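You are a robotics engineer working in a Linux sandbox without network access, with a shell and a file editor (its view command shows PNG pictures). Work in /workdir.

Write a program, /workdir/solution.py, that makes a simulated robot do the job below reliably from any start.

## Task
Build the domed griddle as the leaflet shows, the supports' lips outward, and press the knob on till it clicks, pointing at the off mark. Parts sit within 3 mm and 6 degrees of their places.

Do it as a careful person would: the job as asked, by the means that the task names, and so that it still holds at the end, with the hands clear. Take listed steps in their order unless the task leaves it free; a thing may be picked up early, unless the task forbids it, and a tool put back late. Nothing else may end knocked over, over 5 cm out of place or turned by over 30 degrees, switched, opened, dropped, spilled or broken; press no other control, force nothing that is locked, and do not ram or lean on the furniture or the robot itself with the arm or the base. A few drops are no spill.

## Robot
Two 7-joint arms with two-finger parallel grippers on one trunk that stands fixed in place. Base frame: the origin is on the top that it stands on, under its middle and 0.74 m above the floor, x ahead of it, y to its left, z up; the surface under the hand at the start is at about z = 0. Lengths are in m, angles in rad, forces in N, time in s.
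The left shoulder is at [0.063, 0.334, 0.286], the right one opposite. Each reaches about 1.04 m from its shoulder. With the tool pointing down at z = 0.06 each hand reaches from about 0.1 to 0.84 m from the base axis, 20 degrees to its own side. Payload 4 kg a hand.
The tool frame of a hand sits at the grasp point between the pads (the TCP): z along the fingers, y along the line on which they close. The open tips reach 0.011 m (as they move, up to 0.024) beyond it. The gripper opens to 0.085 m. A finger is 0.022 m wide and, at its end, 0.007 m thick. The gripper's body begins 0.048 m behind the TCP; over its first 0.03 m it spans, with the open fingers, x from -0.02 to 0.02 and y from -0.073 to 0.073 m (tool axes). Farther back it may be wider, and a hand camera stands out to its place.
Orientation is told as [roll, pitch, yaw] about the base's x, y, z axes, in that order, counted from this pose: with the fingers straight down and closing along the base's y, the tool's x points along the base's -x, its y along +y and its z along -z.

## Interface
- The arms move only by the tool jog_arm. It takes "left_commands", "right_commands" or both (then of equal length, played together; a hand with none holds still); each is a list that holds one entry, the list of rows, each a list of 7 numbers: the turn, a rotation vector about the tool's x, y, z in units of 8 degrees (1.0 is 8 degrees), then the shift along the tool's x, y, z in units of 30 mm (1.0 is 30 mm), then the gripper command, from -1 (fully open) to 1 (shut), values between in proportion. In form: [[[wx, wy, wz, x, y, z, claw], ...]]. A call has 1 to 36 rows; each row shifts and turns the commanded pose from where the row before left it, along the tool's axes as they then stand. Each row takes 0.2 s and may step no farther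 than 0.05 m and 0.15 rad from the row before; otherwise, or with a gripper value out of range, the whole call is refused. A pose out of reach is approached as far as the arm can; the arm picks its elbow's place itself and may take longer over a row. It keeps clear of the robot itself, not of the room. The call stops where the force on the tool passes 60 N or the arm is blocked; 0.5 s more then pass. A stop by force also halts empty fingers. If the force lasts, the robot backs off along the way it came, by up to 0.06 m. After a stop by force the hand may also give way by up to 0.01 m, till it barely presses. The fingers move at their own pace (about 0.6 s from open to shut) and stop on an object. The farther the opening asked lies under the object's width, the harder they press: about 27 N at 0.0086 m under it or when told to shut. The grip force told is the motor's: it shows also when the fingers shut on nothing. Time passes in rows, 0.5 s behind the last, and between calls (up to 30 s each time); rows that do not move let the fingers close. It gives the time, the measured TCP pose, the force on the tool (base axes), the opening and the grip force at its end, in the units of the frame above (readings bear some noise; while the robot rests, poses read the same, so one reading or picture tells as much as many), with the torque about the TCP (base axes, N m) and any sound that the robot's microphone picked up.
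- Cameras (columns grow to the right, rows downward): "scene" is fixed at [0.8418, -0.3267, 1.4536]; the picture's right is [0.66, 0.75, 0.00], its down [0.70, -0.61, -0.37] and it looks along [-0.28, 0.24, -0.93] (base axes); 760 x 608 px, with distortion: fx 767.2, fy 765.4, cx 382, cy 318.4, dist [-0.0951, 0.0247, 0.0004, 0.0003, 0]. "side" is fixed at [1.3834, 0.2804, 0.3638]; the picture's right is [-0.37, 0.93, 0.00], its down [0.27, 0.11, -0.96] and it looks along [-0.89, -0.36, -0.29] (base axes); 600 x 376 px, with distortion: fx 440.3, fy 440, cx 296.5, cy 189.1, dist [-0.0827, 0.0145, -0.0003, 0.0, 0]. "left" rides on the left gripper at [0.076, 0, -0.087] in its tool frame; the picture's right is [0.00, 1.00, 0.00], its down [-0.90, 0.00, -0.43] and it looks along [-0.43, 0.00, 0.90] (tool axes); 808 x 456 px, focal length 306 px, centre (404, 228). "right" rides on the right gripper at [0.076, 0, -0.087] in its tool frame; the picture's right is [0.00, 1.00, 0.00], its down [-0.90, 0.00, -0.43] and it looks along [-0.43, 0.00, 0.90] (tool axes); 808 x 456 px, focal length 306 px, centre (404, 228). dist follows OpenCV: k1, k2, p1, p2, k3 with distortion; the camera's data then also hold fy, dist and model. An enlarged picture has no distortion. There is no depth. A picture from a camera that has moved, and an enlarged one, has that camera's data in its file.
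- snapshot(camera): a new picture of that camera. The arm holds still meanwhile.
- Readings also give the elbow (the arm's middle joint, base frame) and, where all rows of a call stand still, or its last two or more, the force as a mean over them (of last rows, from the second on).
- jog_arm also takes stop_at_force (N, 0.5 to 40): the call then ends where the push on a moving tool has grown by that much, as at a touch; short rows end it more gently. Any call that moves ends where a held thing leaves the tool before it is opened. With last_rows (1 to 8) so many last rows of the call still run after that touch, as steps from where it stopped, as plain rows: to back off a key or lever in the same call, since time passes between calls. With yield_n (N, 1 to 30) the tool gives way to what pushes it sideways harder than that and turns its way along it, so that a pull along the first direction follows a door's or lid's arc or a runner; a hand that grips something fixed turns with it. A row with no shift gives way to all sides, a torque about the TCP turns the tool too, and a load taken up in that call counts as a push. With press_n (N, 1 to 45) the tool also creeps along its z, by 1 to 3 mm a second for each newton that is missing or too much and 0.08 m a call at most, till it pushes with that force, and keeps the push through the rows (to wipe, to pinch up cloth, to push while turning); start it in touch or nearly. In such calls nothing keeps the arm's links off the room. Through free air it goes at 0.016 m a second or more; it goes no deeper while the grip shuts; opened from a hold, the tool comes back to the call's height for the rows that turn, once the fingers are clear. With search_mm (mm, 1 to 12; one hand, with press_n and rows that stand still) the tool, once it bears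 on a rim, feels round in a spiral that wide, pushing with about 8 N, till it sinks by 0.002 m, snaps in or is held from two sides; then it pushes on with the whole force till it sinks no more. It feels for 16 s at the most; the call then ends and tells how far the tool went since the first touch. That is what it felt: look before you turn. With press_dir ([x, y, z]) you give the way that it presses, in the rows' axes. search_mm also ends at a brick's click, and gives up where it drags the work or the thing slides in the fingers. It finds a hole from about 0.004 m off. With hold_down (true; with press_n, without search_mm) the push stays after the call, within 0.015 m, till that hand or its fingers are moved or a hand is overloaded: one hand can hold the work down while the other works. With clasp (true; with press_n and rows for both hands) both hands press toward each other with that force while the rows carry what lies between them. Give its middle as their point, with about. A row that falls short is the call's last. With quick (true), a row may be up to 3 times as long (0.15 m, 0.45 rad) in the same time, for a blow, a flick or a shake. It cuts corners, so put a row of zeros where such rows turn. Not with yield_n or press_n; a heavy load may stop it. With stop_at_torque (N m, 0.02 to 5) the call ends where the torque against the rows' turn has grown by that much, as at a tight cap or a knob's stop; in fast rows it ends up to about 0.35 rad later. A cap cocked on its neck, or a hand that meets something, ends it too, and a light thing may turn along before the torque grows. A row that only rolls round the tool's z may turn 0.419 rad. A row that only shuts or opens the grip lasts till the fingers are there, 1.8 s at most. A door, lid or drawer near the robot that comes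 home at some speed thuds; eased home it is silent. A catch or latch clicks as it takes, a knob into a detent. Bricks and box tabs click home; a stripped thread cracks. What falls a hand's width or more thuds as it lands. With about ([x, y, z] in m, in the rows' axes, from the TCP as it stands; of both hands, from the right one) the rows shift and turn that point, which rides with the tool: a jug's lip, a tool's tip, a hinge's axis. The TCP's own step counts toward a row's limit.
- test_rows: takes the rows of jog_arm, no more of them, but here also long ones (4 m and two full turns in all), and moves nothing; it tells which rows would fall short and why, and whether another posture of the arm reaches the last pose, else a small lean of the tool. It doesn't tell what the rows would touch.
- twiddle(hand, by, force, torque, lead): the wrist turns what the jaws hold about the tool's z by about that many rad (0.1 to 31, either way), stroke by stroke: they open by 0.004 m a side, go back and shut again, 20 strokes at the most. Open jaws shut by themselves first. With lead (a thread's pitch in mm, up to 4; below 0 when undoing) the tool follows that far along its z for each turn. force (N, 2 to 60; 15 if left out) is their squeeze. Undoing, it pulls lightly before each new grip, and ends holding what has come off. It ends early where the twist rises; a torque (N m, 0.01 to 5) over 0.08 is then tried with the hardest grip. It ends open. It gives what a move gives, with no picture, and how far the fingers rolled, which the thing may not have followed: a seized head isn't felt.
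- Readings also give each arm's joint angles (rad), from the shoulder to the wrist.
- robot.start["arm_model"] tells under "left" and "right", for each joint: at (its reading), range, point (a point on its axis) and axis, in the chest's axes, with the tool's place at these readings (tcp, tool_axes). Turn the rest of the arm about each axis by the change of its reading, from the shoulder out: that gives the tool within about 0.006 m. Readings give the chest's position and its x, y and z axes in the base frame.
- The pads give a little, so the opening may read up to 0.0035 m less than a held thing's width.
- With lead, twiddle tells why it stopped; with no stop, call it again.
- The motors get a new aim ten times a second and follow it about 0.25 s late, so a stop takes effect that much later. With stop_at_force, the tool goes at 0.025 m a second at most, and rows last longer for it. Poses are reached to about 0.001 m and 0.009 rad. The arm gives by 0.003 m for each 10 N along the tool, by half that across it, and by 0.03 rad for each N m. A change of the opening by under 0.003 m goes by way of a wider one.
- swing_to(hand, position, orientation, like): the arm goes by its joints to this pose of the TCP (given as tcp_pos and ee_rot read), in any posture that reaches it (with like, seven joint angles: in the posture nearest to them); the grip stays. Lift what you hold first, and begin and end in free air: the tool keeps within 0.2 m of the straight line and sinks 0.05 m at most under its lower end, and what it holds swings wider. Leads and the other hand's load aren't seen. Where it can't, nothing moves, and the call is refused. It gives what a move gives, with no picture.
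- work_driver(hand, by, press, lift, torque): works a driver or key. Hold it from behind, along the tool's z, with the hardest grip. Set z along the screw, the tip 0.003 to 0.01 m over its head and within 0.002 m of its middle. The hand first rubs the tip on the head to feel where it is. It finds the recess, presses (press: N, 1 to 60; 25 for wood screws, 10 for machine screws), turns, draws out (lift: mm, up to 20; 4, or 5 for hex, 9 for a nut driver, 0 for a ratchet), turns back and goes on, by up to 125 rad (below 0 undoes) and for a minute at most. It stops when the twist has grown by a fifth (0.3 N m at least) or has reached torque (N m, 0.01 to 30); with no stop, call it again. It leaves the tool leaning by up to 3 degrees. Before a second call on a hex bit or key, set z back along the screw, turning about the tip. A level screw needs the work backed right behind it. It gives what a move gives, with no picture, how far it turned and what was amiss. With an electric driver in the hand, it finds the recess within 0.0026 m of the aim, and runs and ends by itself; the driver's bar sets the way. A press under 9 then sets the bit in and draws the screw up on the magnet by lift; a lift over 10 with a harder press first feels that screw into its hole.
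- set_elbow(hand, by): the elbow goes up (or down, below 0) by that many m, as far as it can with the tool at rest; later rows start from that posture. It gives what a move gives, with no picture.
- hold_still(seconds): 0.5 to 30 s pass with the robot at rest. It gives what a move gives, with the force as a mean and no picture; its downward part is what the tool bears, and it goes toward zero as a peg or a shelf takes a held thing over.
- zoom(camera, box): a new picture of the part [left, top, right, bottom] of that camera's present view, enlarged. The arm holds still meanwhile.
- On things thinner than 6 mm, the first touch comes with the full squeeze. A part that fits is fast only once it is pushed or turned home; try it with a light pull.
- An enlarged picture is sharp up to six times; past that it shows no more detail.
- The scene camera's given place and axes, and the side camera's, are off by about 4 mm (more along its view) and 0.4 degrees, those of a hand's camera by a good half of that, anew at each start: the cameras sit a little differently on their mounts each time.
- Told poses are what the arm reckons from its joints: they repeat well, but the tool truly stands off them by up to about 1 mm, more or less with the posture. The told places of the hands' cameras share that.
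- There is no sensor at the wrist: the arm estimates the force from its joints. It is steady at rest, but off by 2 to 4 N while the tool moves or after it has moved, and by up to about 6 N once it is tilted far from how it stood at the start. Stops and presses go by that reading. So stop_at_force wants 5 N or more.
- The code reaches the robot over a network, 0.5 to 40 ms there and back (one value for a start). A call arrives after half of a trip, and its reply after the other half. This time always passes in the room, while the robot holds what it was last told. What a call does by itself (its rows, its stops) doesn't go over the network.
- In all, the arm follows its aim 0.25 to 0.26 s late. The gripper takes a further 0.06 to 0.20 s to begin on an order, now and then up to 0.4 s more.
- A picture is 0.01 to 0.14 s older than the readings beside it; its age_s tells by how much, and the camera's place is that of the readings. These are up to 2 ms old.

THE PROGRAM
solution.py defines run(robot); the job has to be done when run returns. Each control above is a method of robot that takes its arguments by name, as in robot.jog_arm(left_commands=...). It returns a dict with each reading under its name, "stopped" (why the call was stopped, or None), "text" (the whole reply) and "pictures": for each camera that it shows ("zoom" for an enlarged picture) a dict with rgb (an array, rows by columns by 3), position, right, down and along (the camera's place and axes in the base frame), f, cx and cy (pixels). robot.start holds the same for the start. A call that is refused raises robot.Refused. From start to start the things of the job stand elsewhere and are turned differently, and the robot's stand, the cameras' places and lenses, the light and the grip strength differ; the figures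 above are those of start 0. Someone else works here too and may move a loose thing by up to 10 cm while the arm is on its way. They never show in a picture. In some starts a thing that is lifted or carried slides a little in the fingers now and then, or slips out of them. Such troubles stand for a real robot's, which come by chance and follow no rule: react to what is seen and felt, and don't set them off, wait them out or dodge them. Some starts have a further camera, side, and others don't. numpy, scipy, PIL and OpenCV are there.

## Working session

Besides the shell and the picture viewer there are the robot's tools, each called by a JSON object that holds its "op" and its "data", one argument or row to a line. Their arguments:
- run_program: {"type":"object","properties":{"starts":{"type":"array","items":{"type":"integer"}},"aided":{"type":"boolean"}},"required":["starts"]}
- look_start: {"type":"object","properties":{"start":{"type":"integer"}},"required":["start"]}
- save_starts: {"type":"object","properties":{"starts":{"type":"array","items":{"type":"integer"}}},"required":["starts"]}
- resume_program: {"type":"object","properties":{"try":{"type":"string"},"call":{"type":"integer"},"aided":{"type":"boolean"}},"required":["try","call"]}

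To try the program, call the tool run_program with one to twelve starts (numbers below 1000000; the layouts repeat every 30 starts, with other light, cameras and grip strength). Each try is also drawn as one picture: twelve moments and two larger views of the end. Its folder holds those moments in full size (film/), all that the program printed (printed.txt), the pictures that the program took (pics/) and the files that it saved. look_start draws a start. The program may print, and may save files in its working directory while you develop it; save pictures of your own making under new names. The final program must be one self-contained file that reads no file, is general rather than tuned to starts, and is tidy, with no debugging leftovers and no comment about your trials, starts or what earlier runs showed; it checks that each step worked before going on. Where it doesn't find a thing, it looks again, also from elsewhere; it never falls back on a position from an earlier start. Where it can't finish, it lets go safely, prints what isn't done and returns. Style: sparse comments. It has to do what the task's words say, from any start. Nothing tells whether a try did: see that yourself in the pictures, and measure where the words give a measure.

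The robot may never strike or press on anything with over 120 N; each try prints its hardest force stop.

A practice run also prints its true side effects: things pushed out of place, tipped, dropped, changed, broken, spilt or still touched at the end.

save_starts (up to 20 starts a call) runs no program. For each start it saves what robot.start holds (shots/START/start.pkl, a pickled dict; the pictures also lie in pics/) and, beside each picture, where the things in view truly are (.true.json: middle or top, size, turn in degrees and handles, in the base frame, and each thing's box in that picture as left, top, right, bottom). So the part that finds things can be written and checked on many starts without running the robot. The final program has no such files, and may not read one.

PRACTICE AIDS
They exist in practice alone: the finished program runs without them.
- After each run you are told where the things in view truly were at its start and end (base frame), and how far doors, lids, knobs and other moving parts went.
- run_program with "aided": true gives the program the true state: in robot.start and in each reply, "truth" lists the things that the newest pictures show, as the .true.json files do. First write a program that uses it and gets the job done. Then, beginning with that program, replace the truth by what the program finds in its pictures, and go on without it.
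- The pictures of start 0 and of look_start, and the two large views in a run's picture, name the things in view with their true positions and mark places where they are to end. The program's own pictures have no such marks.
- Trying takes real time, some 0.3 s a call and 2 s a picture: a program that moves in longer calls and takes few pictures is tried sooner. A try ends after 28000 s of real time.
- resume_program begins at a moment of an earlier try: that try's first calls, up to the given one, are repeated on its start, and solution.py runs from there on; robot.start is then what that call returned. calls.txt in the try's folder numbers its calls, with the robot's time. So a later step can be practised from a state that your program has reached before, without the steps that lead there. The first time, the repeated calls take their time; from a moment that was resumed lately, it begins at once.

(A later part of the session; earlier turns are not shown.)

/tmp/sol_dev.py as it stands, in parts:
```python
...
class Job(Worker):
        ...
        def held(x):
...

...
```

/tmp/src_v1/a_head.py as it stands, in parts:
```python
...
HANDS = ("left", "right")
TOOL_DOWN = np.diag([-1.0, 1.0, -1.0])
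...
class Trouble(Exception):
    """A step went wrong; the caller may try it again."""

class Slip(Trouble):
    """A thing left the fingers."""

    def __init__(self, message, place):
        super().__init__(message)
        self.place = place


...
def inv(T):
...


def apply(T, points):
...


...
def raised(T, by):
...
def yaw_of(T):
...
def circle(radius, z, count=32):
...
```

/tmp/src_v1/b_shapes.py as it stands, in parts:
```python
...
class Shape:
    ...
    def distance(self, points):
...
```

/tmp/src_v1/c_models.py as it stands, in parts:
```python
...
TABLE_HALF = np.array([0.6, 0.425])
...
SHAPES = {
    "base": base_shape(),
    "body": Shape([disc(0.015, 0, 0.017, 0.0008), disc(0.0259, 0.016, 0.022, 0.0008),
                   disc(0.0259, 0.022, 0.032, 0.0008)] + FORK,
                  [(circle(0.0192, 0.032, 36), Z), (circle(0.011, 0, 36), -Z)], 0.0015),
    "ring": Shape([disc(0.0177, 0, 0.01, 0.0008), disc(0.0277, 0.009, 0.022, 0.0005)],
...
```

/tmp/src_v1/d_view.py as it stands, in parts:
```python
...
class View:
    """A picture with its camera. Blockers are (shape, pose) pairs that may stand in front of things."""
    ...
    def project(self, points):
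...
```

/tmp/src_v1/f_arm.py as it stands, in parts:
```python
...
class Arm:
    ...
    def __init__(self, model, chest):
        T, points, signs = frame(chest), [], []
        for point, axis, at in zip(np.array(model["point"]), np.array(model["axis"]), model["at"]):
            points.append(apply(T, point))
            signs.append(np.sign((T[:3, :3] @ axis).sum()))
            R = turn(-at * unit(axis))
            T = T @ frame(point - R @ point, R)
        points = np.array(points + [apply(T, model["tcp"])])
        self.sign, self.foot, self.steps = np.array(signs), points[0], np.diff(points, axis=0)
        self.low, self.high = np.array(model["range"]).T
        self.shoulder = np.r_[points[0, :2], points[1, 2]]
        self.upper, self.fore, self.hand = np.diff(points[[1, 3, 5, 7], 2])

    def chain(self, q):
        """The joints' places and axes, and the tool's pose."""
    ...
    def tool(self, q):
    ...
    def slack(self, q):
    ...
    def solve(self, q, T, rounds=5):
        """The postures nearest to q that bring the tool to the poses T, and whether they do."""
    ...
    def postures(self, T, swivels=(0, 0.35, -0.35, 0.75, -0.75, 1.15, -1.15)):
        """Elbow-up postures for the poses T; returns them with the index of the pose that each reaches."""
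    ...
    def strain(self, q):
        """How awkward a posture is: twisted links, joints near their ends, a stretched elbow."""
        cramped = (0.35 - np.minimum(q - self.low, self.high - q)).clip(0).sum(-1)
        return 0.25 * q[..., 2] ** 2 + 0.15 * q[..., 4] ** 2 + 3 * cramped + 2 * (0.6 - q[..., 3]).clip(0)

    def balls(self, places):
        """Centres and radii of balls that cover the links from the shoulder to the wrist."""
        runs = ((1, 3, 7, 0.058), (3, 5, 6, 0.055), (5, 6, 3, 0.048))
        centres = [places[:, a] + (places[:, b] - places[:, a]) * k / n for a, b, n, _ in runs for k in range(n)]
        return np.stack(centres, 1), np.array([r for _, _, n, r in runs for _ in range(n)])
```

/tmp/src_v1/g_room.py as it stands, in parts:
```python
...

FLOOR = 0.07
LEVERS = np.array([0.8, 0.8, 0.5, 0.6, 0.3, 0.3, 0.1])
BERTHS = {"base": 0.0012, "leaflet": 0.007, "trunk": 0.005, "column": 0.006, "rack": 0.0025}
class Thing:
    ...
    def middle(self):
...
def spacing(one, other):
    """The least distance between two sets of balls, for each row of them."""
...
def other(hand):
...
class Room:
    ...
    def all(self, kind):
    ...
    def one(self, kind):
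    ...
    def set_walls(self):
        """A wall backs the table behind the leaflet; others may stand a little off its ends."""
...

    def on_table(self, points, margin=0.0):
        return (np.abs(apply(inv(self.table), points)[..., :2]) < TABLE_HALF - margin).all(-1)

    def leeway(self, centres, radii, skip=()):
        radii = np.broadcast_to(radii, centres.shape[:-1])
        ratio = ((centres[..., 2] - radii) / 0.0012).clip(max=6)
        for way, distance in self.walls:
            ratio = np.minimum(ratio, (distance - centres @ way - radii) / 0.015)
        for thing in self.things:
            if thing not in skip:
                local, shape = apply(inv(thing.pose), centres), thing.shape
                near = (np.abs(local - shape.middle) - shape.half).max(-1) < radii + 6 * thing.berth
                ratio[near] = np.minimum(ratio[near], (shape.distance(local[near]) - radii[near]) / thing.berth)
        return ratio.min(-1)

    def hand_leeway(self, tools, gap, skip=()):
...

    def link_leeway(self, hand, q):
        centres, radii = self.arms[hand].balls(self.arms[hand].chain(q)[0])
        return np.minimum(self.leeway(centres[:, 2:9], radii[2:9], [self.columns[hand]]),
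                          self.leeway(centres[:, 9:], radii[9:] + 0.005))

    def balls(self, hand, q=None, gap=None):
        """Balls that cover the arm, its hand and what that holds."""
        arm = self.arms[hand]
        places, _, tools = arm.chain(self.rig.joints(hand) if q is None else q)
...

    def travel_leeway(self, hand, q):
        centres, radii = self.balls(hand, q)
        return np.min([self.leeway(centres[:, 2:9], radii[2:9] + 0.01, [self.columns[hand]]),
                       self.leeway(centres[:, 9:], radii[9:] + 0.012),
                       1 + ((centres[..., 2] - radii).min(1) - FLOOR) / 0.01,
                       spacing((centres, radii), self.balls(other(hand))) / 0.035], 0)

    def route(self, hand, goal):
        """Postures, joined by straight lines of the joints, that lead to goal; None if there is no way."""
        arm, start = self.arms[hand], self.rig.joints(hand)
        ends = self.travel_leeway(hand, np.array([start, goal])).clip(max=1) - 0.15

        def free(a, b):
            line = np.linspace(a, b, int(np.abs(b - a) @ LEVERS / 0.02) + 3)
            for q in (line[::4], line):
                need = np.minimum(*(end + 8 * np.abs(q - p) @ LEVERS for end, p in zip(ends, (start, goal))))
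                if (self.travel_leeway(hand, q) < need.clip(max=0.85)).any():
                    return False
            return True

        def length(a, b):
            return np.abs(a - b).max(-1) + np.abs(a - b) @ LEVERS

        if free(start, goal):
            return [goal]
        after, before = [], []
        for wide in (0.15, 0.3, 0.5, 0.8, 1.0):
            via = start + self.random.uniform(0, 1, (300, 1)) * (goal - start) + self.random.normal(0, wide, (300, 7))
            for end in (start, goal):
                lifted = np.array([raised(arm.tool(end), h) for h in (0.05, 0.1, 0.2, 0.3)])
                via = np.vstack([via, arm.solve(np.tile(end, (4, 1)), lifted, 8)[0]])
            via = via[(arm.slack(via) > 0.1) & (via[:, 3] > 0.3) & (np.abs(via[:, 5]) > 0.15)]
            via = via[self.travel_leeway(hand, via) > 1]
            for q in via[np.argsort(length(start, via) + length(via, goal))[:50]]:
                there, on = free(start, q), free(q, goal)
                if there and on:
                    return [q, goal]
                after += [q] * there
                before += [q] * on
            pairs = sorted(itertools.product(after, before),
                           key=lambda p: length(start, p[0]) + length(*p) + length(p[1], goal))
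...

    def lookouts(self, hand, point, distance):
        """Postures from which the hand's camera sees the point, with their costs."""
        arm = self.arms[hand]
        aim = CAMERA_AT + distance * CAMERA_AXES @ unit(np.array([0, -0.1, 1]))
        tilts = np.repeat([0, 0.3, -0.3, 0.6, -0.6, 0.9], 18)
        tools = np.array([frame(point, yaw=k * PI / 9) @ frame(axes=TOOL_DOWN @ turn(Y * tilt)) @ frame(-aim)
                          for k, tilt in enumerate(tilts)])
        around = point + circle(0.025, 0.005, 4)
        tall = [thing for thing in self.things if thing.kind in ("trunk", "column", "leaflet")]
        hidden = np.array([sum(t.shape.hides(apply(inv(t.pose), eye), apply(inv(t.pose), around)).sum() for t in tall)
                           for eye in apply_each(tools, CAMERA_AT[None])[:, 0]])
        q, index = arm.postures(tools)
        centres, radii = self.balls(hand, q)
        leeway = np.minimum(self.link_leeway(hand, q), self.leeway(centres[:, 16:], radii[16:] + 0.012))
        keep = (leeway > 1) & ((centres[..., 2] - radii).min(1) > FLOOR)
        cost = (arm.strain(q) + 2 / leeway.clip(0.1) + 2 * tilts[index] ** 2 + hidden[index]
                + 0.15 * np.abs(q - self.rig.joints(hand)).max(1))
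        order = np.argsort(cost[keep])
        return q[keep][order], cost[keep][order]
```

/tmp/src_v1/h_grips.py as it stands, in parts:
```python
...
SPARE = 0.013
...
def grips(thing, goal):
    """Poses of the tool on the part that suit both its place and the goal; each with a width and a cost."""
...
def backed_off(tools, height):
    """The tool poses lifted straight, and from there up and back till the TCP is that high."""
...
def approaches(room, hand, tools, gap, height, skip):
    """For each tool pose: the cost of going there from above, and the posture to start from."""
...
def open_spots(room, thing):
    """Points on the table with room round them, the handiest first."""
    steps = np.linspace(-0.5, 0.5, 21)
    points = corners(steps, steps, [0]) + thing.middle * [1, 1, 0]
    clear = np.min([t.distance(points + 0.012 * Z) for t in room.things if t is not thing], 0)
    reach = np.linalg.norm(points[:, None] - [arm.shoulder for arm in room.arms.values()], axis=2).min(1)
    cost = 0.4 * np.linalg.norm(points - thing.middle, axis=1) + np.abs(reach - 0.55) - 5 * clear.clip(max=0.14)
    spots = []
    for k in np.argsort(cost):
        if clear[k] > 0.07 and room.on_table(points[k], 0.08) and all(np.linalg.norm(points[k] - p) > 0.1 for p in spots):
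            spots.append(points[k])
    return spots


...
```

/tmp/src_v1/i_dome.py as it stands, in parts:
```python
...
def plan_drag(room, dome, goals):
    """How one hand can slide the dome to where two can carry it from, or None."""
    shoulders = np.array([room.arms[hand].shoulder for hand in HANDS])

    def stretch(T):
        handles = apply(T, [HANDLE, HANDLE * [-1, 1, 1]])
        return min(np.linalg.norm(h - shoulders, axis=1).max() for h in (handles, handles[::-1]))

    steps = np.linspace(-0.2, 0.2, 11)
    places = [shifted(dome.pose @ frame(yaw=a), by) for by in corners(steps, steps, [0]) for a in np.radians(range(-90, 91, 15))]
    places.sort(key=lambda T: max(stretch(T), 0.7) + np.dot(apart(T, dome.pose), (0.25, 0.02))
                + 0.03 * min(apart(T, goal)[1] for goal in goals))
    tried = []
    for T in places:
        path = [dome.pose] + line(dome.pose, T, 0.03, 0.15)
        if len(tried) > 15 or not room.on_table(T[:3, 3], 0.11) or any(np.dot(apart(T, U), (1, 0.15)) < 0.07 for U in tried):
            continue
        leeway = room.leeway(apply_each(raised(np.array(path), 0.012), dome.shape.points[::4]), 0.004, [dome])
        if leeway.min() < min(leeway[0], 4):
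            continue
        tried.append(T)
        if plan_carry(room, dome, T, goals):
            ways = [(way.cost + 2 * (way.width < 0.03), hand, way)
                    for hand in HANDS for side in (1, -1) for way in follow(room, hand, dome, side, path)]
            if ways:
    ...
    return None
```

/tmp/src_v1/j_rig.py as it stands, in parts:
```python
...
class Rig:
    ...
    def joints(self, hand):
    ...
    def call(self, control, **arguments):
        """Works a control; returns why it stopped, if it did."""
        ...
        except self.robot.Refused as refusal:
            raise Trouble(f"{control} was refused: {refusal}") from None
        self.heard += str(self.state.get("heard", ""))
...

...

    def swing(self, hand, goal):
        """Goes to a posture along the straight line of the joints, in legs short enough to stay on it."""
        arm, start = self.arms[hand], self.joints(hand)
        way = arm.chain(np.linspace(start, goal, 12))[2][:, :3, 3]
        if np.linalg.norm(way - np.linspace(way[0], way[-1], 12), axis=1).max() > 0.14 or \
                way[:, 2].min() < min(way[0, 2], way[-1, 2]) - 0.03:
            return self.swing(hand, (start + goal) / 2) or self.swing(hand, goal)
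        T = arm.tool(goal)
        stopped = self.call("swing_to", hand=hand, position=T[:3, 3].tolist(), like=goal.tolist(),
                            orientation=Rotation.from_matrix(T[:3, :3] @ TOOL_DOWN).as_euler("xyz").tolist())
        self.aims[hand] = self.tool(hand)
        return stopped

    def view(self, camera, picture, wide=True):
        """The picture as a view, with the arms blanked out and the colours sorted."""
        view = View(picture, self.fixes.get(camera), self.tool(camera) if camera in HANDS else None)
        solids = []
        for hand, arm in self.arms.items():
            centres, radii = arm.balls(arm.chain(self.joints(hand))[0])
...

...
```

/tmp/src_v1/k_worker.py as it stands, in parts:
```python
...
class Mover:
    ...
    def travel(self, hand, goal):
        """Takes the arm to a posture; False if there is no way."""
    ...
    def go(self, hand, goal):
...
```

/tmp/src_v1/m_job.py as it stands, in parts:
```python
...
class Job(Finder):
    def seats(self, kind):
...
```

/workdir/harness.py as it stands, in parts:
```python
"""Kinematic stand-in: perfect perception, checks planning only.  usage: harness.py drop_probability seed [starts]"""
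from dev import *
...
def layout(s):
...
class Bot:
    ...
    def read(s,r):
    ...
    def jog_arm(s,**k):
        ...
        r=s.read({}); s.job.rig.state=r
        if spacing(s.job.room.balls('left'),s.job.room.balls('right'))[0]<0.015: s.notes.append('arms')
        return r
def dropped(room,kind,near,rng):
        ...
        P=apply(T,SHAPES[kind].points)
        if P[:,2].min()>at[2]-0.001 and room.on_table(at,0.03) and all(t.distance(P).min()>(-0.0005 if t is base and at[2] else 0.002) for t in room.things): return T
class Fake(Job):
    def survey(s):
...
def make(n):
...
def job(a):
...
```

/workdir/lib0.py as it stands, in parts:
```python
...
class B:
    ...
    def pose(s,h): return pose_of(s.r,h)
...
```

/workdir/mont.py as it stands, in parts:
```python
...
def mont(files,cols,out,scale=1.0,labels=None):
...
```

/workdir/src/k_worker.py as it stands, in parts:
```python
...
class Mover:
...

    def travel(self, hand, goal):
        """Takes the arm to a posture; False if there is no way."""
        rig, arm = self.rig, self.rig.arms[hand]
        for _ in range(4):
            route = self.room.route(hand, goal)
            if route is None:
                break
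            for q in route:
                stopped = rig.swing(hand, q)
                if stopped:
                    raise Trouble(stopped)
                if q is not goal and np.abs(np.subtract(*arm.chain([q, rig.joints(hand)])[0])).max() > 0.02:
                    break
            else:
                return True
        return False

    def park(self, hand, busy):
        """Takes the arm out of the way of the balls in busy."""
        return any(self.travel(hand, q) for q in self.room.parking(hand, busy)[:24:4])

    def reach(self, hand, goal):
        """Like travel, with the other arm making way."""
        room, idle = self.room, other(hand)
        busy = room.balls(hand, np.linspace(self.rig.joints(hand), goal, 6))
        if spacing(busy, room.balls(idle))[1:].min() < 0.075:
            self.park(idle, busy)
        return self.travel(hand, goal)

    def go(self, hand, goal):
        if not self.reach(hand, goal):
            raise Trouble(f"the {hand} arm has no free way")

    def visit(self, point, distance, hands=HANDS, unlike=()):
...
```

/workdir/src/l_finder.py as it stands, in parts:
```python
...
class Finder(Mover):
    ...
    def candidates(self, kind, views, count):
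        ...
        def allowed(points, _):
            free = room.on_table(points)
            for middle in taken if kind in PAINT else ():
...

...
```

View /workdir/v/a.png

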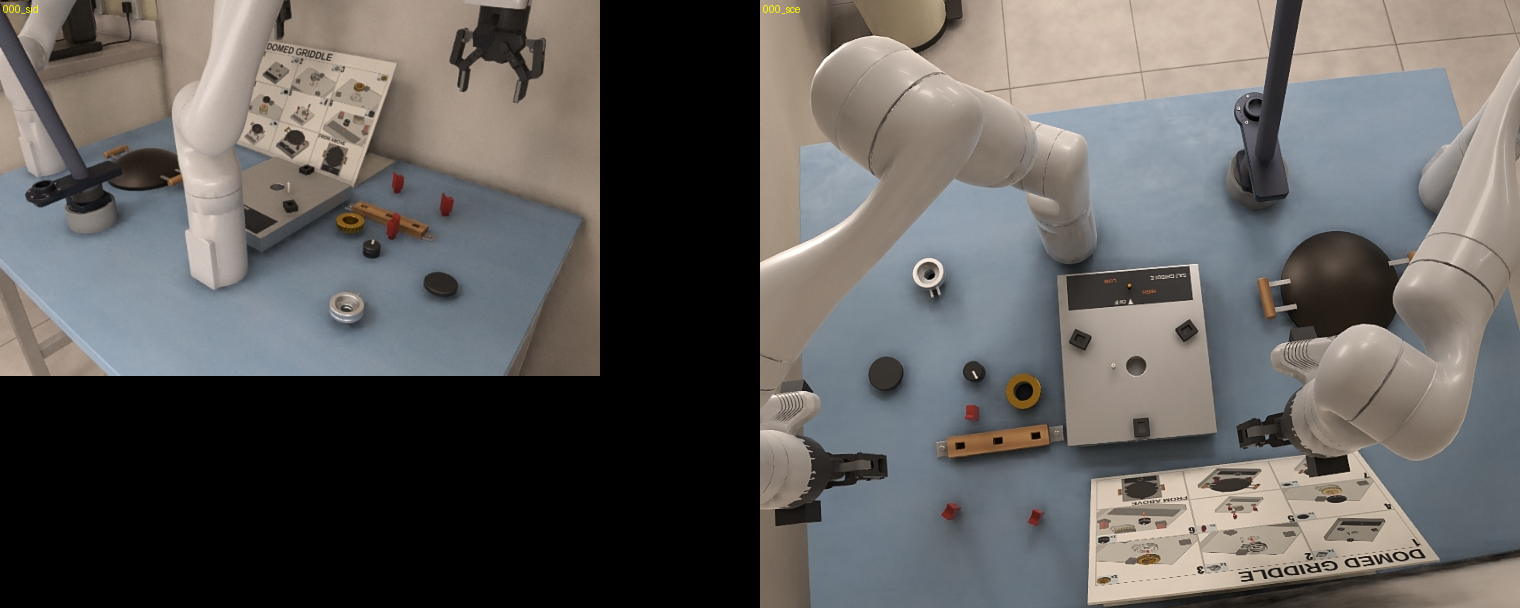

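```bash
cd /workdir && python3 - <<'EOF'
import re
p='src/g_room.py'; s=open(p).read()

a=s.index('    def on_table('); b=s.index('    def leeway(')
s=s[:a]+'''    def inland(self, points):
        """How far inside the table's edge the points are."""
        return (TABLE_HALF - np.abs(apply(inv(self.table), points)[..., :2])).min(-1)

'''+s[b:]

a=s.index('    def link_leeway('); b=s.index('    def balls(')
s=s[:a]+'''    def link_leeway(self, hand, q):
        """The leeway of the arm's links, and of the whole arm from the other one when that stands upright."""
        centres, radii = self.balls(hand, q)
        upright = self.arms[other(hand)].shoulder + np.outer([0, 0.06, 0.12, 0.18], Z), np.full(4, 0.058)
        return np.min([self.leeway(centres[:, 2:9], radii[2:9], [self.columns[hand]]),
                       self.leeway(centres[:, 9:16], radii[9:16] + 0.005), spacing((centres, radii), upright) / 0.04], 0)

'''+s[b:]

a=s.index('    def travel_leeway('); b=s.index('    def lookouts(')
s=s[:a]+'''    def travel_leeway(self, hand, q):
        """The leeway with the wider margins for swinging; a load is to stay low and over the table."""
        centres, radii = self.balls(hand, q)
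        ratios = [self.leeway(centres[:, 2:9], radii[2:9] + 0.01, [self.columns[hand]]),
                  self.leeway(centres[:, 9:], radii[9:] + 0.012),
                  1 + ((centres[..., 2] - radii).min(1) - FLOOR) / 0.01,
                  spacing((centres, radii), self.balls(other(hand))) / 0.035]
        if self.rig.held[hand]:
            ratios += [self.inland(centres[:, -1]) / 0.08, 1 + (CEILING - centres[:, -1, 2]) / 0.05]
        return np.min(ratios, 0)

    def route(self, hand, goal):
        """Postures, joined by straight lines of the joints, that lead to goal; None if there is no way."""
        arm, start = self.arms[hand], self.rig.joints(hand)
        ends = self.travel_leeway(hand, np.array([start, goal])).clip(max=1) - 0.15

        def free(a, b):
            steps = np.linspace(a, b, int(np.abs(b - a) @ LEVERS / 0.02) + 3)
            for q in (steps[::6], steps):
                need = np.minimum(*(end + 8 * np.abs(q - p) @ LEVERS for end, p in zip(ends, (start, goal))))
                if (self.travel_leeway(hand, q) < need.clip(max=0.85)).any():
                    return False
            return True

        def length(a, b):
            return np.abs(a - b).max(-1) + np.abs(a - b) @ LEVERS

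        def extended(tree, q):
            paths = tree[:1] + sorted(tree[1:], key=lambda path: length(path[-1], q))[:1]
            return next((path + [q] for path in paths if free(path[-1], q)), None)

        if ends[1] < 0.35:
            return None
        if free(start, goal):
            return [goal]
        trees = [[start]], [[goal]]
        for wide in (0.15, 0.3, 0.45, 0.6, 0.8, 1.0):
            via = start + self.random.uniform(0, 1, (400, 1)) * (goal - start) + self.random.normal(0, wide, (400, 7))
            for end in (start, goal):
                lifted = np.array([raised(arm.tool(end), h) for h in (0.05, 0.1, 0.2, 0.3)])
                via = np.vstack([via, arm.solve(np.tile(end, (4, 1)), lifted, 8)[0]])
            via = via[(arm.slack(via) > 0.1) & (via[:, 3] > 0.3) & (np.abs(via[:, 5]) > 0.15)]
            via = via[self.travel_leeway(hand, via) > 1]
            for q in via[np.argsort(length(start, via) + length(via, goal))[:40]]:
                there, back = (extended(tree, q) for tree in trees)
                if there and back:
                    return there[1:] + back[-2::-1]
                for tree, path in zip(trees, (there, back)):
                    tree += [path] if path else []
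        return None

    def parking(self, hand, busy):
        """Postures, the best first, that keep this arm away from the rows of balls in busy, most of all the last."""
        arm, now = self.arms[hand], self.rig.joints(hand)
        grid = itertools.product(np.linspace(-1.6, 1.6, 13), (-0.7, -0.35, 0, 0.35), [0], (0.6, 1.0, 1.4, 1.8), [0],
                                 (1.0, 1.5, 1.85), [np.clip(now[6] * arm.sign[6], -2.6, 2.6)])
        q = np.array(list(grid)) * arm.sign
        centres, radii = self.balls(hand, q)
        leeway = np.minimum(self.link_leeway(hand, q), self.leeway(centres[:, 16:], radii[16:] + 0.03))
        room = np.array([spacing((centres, radii), (row, busy[1])) for row in busy[0]]).clip(-0.03, 0.15)
        cost = (arm.strain(q) + 0.3 * np.abs(q - now).max(1) + 2 / leeway.clip(0.1) + centres[..., 2].max(1)
                - 15 * room[-1] - 10 * room.mean(0))
        order = np.argsort(cost)
        return q[order][leeway[order] > 1.2]

'''+s[b:]
s=s.replace("FLOOR = 0.07\n","FLOOR, CEILING = 0.07, 0.25\n")
open(p,'w').write(s)

p='src/f_arm.py'; s=open(p).read()
s=s.replace("""        self.upper, self.fore, self.hand = np.diff(points[[1, 3, 5, 7], 2])
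""","""        self.upper, self.fore, self.hand = np.diff(points[[1, 3, 5, 7], 2])
        self.shunned = []
""")
s=s.replace('''        """How awkward a posture is: twisted links, joints near their ends, a stretched elbow."""
        cramped = (0.35 - np.minimum(q - self.low, self.high - q)).clip(0).sum(-1)
        return 0.25 * q[..., 2] ** 2 + 0.15 * q[..., 4] ** 2 + 3 * cramped + 2 * (0.6 - q[..., 3]).clip(0)
''','''        """How awkward a posture is: twisted links, joints near their ends, a stretched elbow, or like a failed one."""
        cramped = (0.35 - np.minimum(q - self.low, self.high - q)).clip(0).sum(-1)
        failed = sum(np.exp(-((q - p) ** 2).sum(-1)) for p in self.shunned)
        return 0.25 * q[..., 2] ** 2 + 0.15 * q[..., 4] ** 2 + 3 * cramped + 2 * (0.6 - q[..., 3]).clip(0) + 1.5 * failed
''')
open(p,'w').write(s)

p='src/k_worker.py'; s=open(p).read()
a=s.index('    def travel('); b=s.index('    def go(')
s=s[:a]+'''    def travel(self, hand, goal):
        """Takes the arm to a posture; False if there is no way."""
        rig, arm = self.rig, self.rig.arms[hand]
        for _ in range(4):
            route = self.room.route(hand, goal)
            if route is None:
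                break
            try:
                for q in route:
                    rig.swing(hand, q)
                    if q is not goal and np.abs(np.subtract(*arm.chain([q, rig.joints(hand)])[0])).max() > 0.02:
                        break
                else:
                    return True
            except Refusal:
                break
        arm.shunned.append(goal)
        return False

    def park(self, hand, busy):
        """Takes the arm out of the way of the balls in busy."""
        return any(self.travel(hand, self.room.parking(hand, busy)[0]) for _ in range(3))

    def reach(self, hand, goal):
        """Like travel, with the other arm making way."""
        room, idle = self.room, other(hand)
        busy = room.balls(hand, np.linspace(self.rig.joints(hand), goal, 6))
        if (spacing(busy, room.balls(idle)) < [0, 0.06, 0.06, 0.06, 0.06, 0.1]).any():
            if not self.park(idle, busy) and not self.rig.held[hand] and self.park(hand, room.balls(idle)):
                self.park(idle, room.balls(hand, np.linspace(self.rig.joints(hand), goal, 6)))
        return self.travel(hand, goal)

'''+s[b:]
open(p,'w').write(s)

p='src/j_rig.py'; s=open(p).read()
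s=s.replace('raise Trouble(f"{control} was refused: {refusal}")','raise Refusal(f"{control} was refused: {refusal}")')
a=s.index('    def swing('); b=s.index('    def view(')
s=s[:a]+'''    def swing(self, hand, goal):
        """Goes to a posture along the straight line of the joints, in legs short enough to stay on it."""
        arm, start = self.arms[hand], self.joints(hand)
        way = arm.chain(np.linspace(start, goal, 12))[2][:, :3, 3]
        bulge = np.linalg.norm(way - np.linspace(way[0], way[-1], 12), axis=1).max()
        if bulge > 0.14 or way[:, 2].min() < min(way[0, 2], way[-1, 2]) - 0.03:
            self.swing(hand, (start + goal) / 2)
            self.swing(hand, goal)
        elif np.abs(goal - start).max() > 0.01:
            T = arm.tool(goal)
            stopped = self.call("swing_to", hand=hand, position=T[:3, 3].tolist(), like=goal.tolist(),
                                orientation=Rotation.from_matrix(T[:3, :3] @ TOOL_DOWN).as_euler("xyz").tolist())
            self.aims[hand] = self.tool(hand)
            if stopped:
                arm.shunned.append(goal)
                raise Trouble(stopped)

'''+s[b:]
open(p,'w').write(s)

p='src/a_head.py'; s=open(p).read()
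s=s.replace('''class Slip(''','''class Refusal(Trouble):
    """The robot turned a call down; nothing moved."""


class Slip(''')
open(p,'w').write(s)

for p in ('src/h_grips.py','src/i_dome.py','src/l_finder.py'):
    s=open(p).read()
    s=s.replace("room.on_table(points[k], 0.08)","room.inland(points[k]) > 0.08").replace("not room.on_table(T[:3, 3], 0.11)","room.inland(T[:3, 3]) < 0.11").replace("room.on_table(points)","room.inland(points) > 0")
    open(p,'w').write(s)
s=open('harness.py').read()
s=s.replace("room.on_table(at,0.03)","room.inland(at)>0.03")
s=s.replace("        if spacing(s.job.room.balls('left'),s.job.room.balls('right'))[0]<0.015: s.notes.append('arms')","        H=s.job.rig.held; s.job.rig.held=dict.fromkeys(HANDS); sp=spacing(s.job.room.balls('left'),s.job.room.balls('right'))[0]; s.job.rig.held=H\n        if sp<0.025: s.notes.append('arms')")
open('harness.py','w').write(s)
EOF
grep -n "on_table" src/*.py; rm /tmp/fail_*; export OMP_NUM_THREADS=1 OPENBLAS_NUM_THREADS=1; time DUMP=1 ALL=1 python3 harness.py 0 0 5 9 15 18 21 23 27 43
```

```text
 5 ok cpu11 t305 sw41 top0.19 noroute0 bR rL cL sL sL sL kL  
 9 ok cpu10 t298 sw40 top0.17 noroute0 bL rL cL sR sL sL kL  
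15 ok cpu15 t302 sw39 top0.18 noroute0 bL rR cR sL sL sL kR  
18 ok cpu11 t284 sw41 top0.21 noroute0 bR rL cL sL sL sR kR  
21 ok cpu15 t330 sw48 top0.16 noroute0 bL rL cL sL sL sL kL  
23 ok cpu12 t310 sw47 top0.22 noroute0 bR rR cL sL sL sL kR  
27 ok cpu13 t321 sw41 top0.20 noroute0 bR rR cR sR sR sR kR  
43 ok cpu12 t314 sw41 top0.24 noroute0 bR rR cL sL sL sL kL {'arms'} 
ok 8 clean 7 of 8
real	0m50.274s
user	1m38.022s
sys	0m1.112s
```

```bash
cd /workdir && sed -i "s/if sp<0.025: s.notes.append('arms')/if sp<0.025: s.notes.append(f'arms{sp:.3f}@{len(s.job.story)}')/" harness.py; export OMP_NUM_THREADS=1 OPENBLAS_NUM_THREADS=1; time DUMP=1 ALL=1 python3 harness.py 0 0
```

```text
 0 ok cpu16 t347 sw58 top0.18 noroute0 bL rL cL sL sL kL down0 sR kL  
 1 ok cpu12 t309 sw43 top0.18 noroute0 bR rR cL sL sL sR kL  
 2 ok cpu13 t310 sw41 top0.18 noroute0 bL rL cR sR sL sR kR  
 3 ok cpu11 t324 sw49 top0.23 noroute0 bL rL cR sR sR sL down0 sR kR  
 4 ok cpu10 t286 sw38 top0.21 noroute0 bR rR cR sR sR sR kR  
 5 ok cpu12 t305 sw41 top0.19 noroute0 bR rL cL sL sL sL kL  
 6 ok cpu13 t309 sw43 top0.23 noroute0 bL rL cL sL sL sR kR  
 7 ok cpu16 t366 sw52 top0.21 noroute0 bL rL cL sL sL sL down90 sL kL  
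 8 ok cpu11 t286 sw40 top0.24 noroute0 bR rR cR sR sR sR kL  
 9 ok cpu12 t298 sw40 top0.17 noroute0 bL rL cL sR sL sL kL  
10 ok cpu12 t293 sw43 top0.15 noroute0 bR rL cL sL sL sR kL  
12 ok cpu16 t326 sw48 top0.23 noroute0 bL rL cL sR sL sL kL  
14 ok cpu14 t312 sw40 top0.19 noroute0 bL rL cL sL sL sL kL  
15 ok cpu17 t302 sw39 top0.18 noroute0 bL rR cR sL sL sL kR  
16 ok cpu12 t306 sw40 top0.23 noroute0 bL rL cL sL sL sR kL  
17 ok cpu14 t326 sw45 top0.17 noroute0 bR rR cL sL sL sR kL  
18 ok cpu12 t284 sw41 top0.21 noroute0 bR rL cL sL sL sR kR  
19 ok cpu12 t308 sw39 top0.18 noroute0 bR rL cL sL sR sL kR  
20 ok cpu12 t293 sw42 top0.22 noroute0 bR rL cL sL sL sR kL  
21 ok cpu16 t330 sw48 top0.16 noroute0 bL rL cL sL sL sL kL  
22 ok cpu15 t306 sw40 top0.23 noroute0 bL rL cL sL sL sL kR  
23 ok cpu14 t310 sw47 top0.22 noroute0 bR rR cL sL sL sL kR  
24 FAIL cpu21 t264 sw64 top0.20 noroute13 bR rL cL sL sR  support: the left arm has no free wayx6; support: the right arm has no free wayx7; Not done: support, knob, domex1
25 ok cpu14 t324 sw41 top0.16 noroute0 bL rL cL sL sL sL kL  
26 ok cpu12 t296 sw46 top0.16 noroute0 bL rR cR sR sR sR kL  
27 ok cpu15 t321 sw41 top0.20 noroute0 bR rR cR sR sR sR kR  
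28 FAIL cpu16 t182 sw34 top0.21 noroute0 bL rL cR sL sR  support: no grip suits the supportx13; Not done: support, knob, domex1
29 ok cpu15 t330 sw42 top0.22 noroute0 bR rR cL sR sR sR kR  
41 ok cpu12 t317 sw43 top0.22 noroute0 bR rR cL sR sL sL kL  
43 ok cpu14 t314 sw41 top0.24 noroute0 bR rR cL sL sL sL kL {'arms0.020@7', 'arms0.001@7', 'arms0.005@7', 'arms0.016@7', 'arms0.019@7'} 
ok 28 clean 27 of 30
real	3m33.073s
user	6m47.399s
sys	0m4.817s
```

```bash
cd /workdir && export OMP_NUM_THREADS=1 OPENBLAS_NUM_THREADS=1; python3 t3.py; cat > t4.py <<'EOF'
from harness import *
for n in (24,28,7,3,0):
    j=make(n); j.survey(); j.room.set_walls()
    print(n,[(t.kind[:4],t.middle[:2].round(3).tolist(),t.pose[2,:3].round(1).tolist() if t.kind=='support' else '') for t in j.room.things[3:]])
EOF
python3 t4.py; python3 mont.py v/a.png 2 1 shots/24/pics/000_scene.png shots/28/pics/000_scene.png
```

```text
24_36 l  arm [6. 6.] hand [ 2.85 -0.04] other [0.13 0.15] from [ 0.28 -0.17  0.14] to [ 0.32 -0.2   0.11] oth [0.44 0.06 0.75] dq1 [1.29 1.16]
24_39 r  arm [6. 6.] hand [ 2.62 -0.04] other [0.22 0.51] from [ 0.28 -0.13  0.13] to [ 0.32 -0.2   0.12] oth [0.63 0.33 0.34] dq1 [1.2  0.27]
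24_42 l  arm [6. 6.] hand [ 2.65 -0.04] other [0.14 0.16] from [ 0.31 -0.22  0.14] to [ 0.32 -0.2   0.11] oth [ 0.17 -0.39  0.84] dq1 [1.22 1.36]
24_63 r  arm [6. 6.] hand [ 2.64 -0.04] other [0.26 0.28] from [ 0.31 -0.22  0.14] to [ 0.32 -0.2   0.12] oth [0.55 0.04 0.34] dq1 [0.07 0.68]
24 [('body', [0.073, 0.078], ''), ('cap', [0.207, -0.293], ''), ('knob', [0.212, 0.024], ''), ('supp', [0.252, -0.187], [0.0, 0.0, 1.0]), ('supp', [0.258, -0.074], [0.0, 0.0, 1.0]), ('supp', [0.315, -0.187], [0.0, 0.0, 1.0]), ('ring', [0.055, -0.089], ''), ('base', [0.318, 0.141], ''), ('dome', [0.558, 0.347], ''), ('leaf', [0.517, -0.028], ''), ('rack', [0.225, -0.112], '')]
28 [('body', [0.487, 0.117], ''), ('cap', [0.416, -0.357], ''), ('knob', [0.354, -0.159], ''), ('supp', [0.485, -0.12], [0.0, 0.0, 1.0]), ('supp', [0.639, -0.124], [0.0, 0.0, 1.0]), ('supp', [0.703, -0.126], [0.0, 0.0, 1.0]), ('ring', [0.236, -0.255], ''), ('base', [0.287, 0.179], ''), ('dome', [0.375, 0.497], ''), ('leaf', [0.662, 0.143], ''), ('rack', [0.488, -0.184], '')]
7 [('body', [0.199, 0.054], ''), ('cap', [0.101, 0.044], ''), ('knob', [0.285, -0.108], ''), ('supp', [0.118, -0.255], [0.0, 0.0, 1.0]), ('supp', [0.24, -0.368], [0.0, 0.0, 1.0]), ('supp', [0.263, -0.256], [0.0, 1.0, 0.0]), ('ring', [0.043, -0.097], ''), ('base', [0.47, -0.078], ''), ('dome', [0.81, 0.042], ''), ('leaf', [0.56, -0.366], ''), ('rack', [0.219, -0.185], '')]
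3 [('body', [0.22, -0.096], ''), ('cap', [0.501, -0.363], ''), ('knob', [0.417, -0.177], ''), ('supp', [0.436, -0.277], [-1.0, 0.0, 0.0]), ('supp', [0.485, -0.12], [0.0, 0.0, 1.0]), ('supp', [0.528, -0.175], [-1.0, 0.0, 0.0]), ('ring', [0.269, -0.206], ''), ('base', [0.39, 0.12], ''), ('dome', [0.384, 0.473], ''), ('leaf', [0.657, 0.029], ''), ('rack', [0.481, -0.181], '')]
0 [('body', [0.414, 0.129], ''), ('cap', [0.201, 0.029], ''), ('knob', [0.285, -0.079], ''), ('supp', [0.048, -0.101], [0.0, 0.0, 1.0]), ('supp', [0.158, -0.147], [0.0, 0.0, 1.0]), ('supp', [0.269, -0.119], [0.0, 1.0, 0.0]), ('ring', [0.224, -0.322], ''), ('base', [0.495, -0.087], ''), ('dome', [0.791, -0.035], ''), ('leaf', [0.542, -0.357], ''), ('rack', [0.218, -0.184], '')]
```

View /workdir/v/a.png

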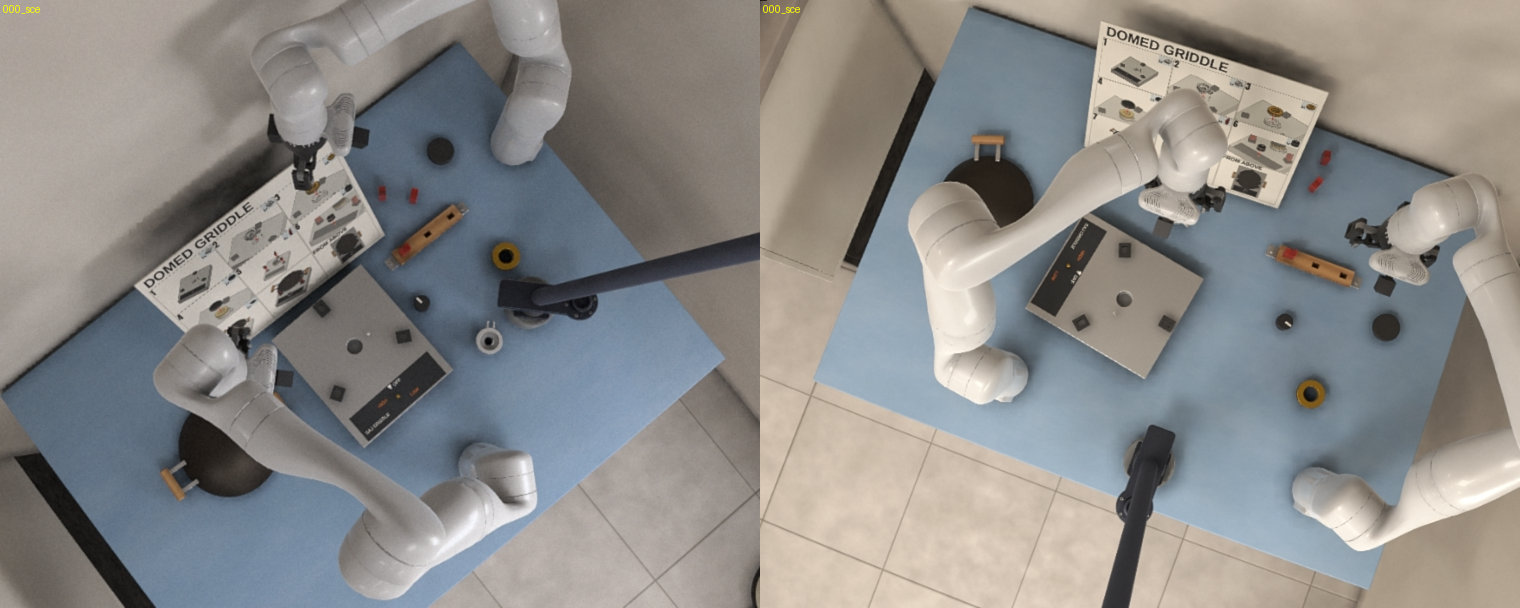

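```bash
cd /workdir && export OMP_NUM_THREADS=1 OPENBLAS_NUM_THREADS=1; cat > t4.py <<'EOF'
from harness import *
def why(n,keep):
    j=make(n); j.survey(); j.room.set_walls(); r=j.room
    S=r.all('support'); th=S[keep]
    for t in S:
        if t is not th: r.things.remove(t)
    print(n,th.middle,np.degrees(yaw_of(th.pose)),'wall',[d-w@th.middle for w,d in r.walls][0],'leaflet',r.one('leaflet').distance(th.middle), np.degrees(yaw_of(r.one('leaflet').pose)))
    for g in grips(th,j.seats('support')[0]):
        T=th.pose@g.tool; near,far=backed_off(T,0.115)
        L=[r.hand_leeway(U[None],g.width+SPARE,[th])[0] for U in (T,near,far)]
        if min(L)>0.3: print(g.key,np.round(L,1),[(len(r.arms[h].postures(T[None])[0]),approaches(r,h,T[None],g.width+SPARE,0.115,[th])[0].round(1)[0]) for h in HANDS],[[approaches(r,h,(s@g.tool)[None],g.width+0.008,0.15,[th])[0].round(1)[0] for s in j.seats('support')] for h in HANDS])
why(28,2)
EOF
python3 t4.py | sed 's/np.float64//g'
```

```text
28 [ 0.7  -0.13  0.03] -171.0 wall 0.07258349057664937 leaflet 0.06026701183293928 -88.0
(0, 40) [0.5 0.5 1.7] [(10, (inf)), (7, (inf))] [[(1.5), (0.8), (inf)], [(2.0), (inf), (inf)]]
(0, 50) [0.7 0.7 2.7] [(10, (inf)), (7, (inf))] [[(1.7), (0.8), (inf)], [(inf), (inf), (inf)]]
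(0, 60) [0.9 0.9 3.6] [(10, (inf)), (7, (inf))] [[(2.3), (inf), (inf)], [(inf), (inf), (inf)]]
(0, 70) [1.  1.  3.8] [(10, (inf)), (7, (inf))] [[(3.3), (inf), (inf)], [(inf), (inf), (inf)]]
(180, -50) [0.7 0.7 2.7] [(10, (inf)), (6, (inf))] [[(1.4), (1.0), (inf)], [(inf), (inf), (inf)]]
(180, -40) [0.5 0.5 1.7] [(10, (inf)), (7, (inf))] [[(1.2), (1.0), (inf)], [(2.3), (inf), (inf)]]
```

```bash
cd /workdir && export OMP_NUM_THREADS=1; cat > t5.py <<'EOF'
from harness import *
ims=[]
for n in (0,4,7,28,17,24):
    d=start(n); v=View(d['pictures']['side']); T=[t for k,t in layout(n)[1] if k=='leaflet'][0]
    sh=SHAPES['leaflet']; px=v.project(apply(T,sh.vertices)); lo=np.int32(px.min(0)-10).clip(0); hi=np.int32(px.max(0)+10)
    im=cv2.resize(v.rgb,None,fx=3,fy=3,interpolation=cv2.INTER_CUBIC)
    for u in px: cv2.circle(im,(int(u[0]*3+1),int(u[1]*3+1)),2,(0,255,0),-1)
    im=im[lo[1]*3:hi[1]*3,lo[0]*3:hi[0]*3]; im=cv2.resize(im,(int(400*im.shape[1]/im.shape[0]),400)); f=f'/tmp/l{n}.png'; Image.fromarray(im).save(f); ims.append(f)
os.system('python3 mont.py v/a.png 3 1 '+' '.join(ims))
EOF
python3 t5.py
```

```text
(no output)
```

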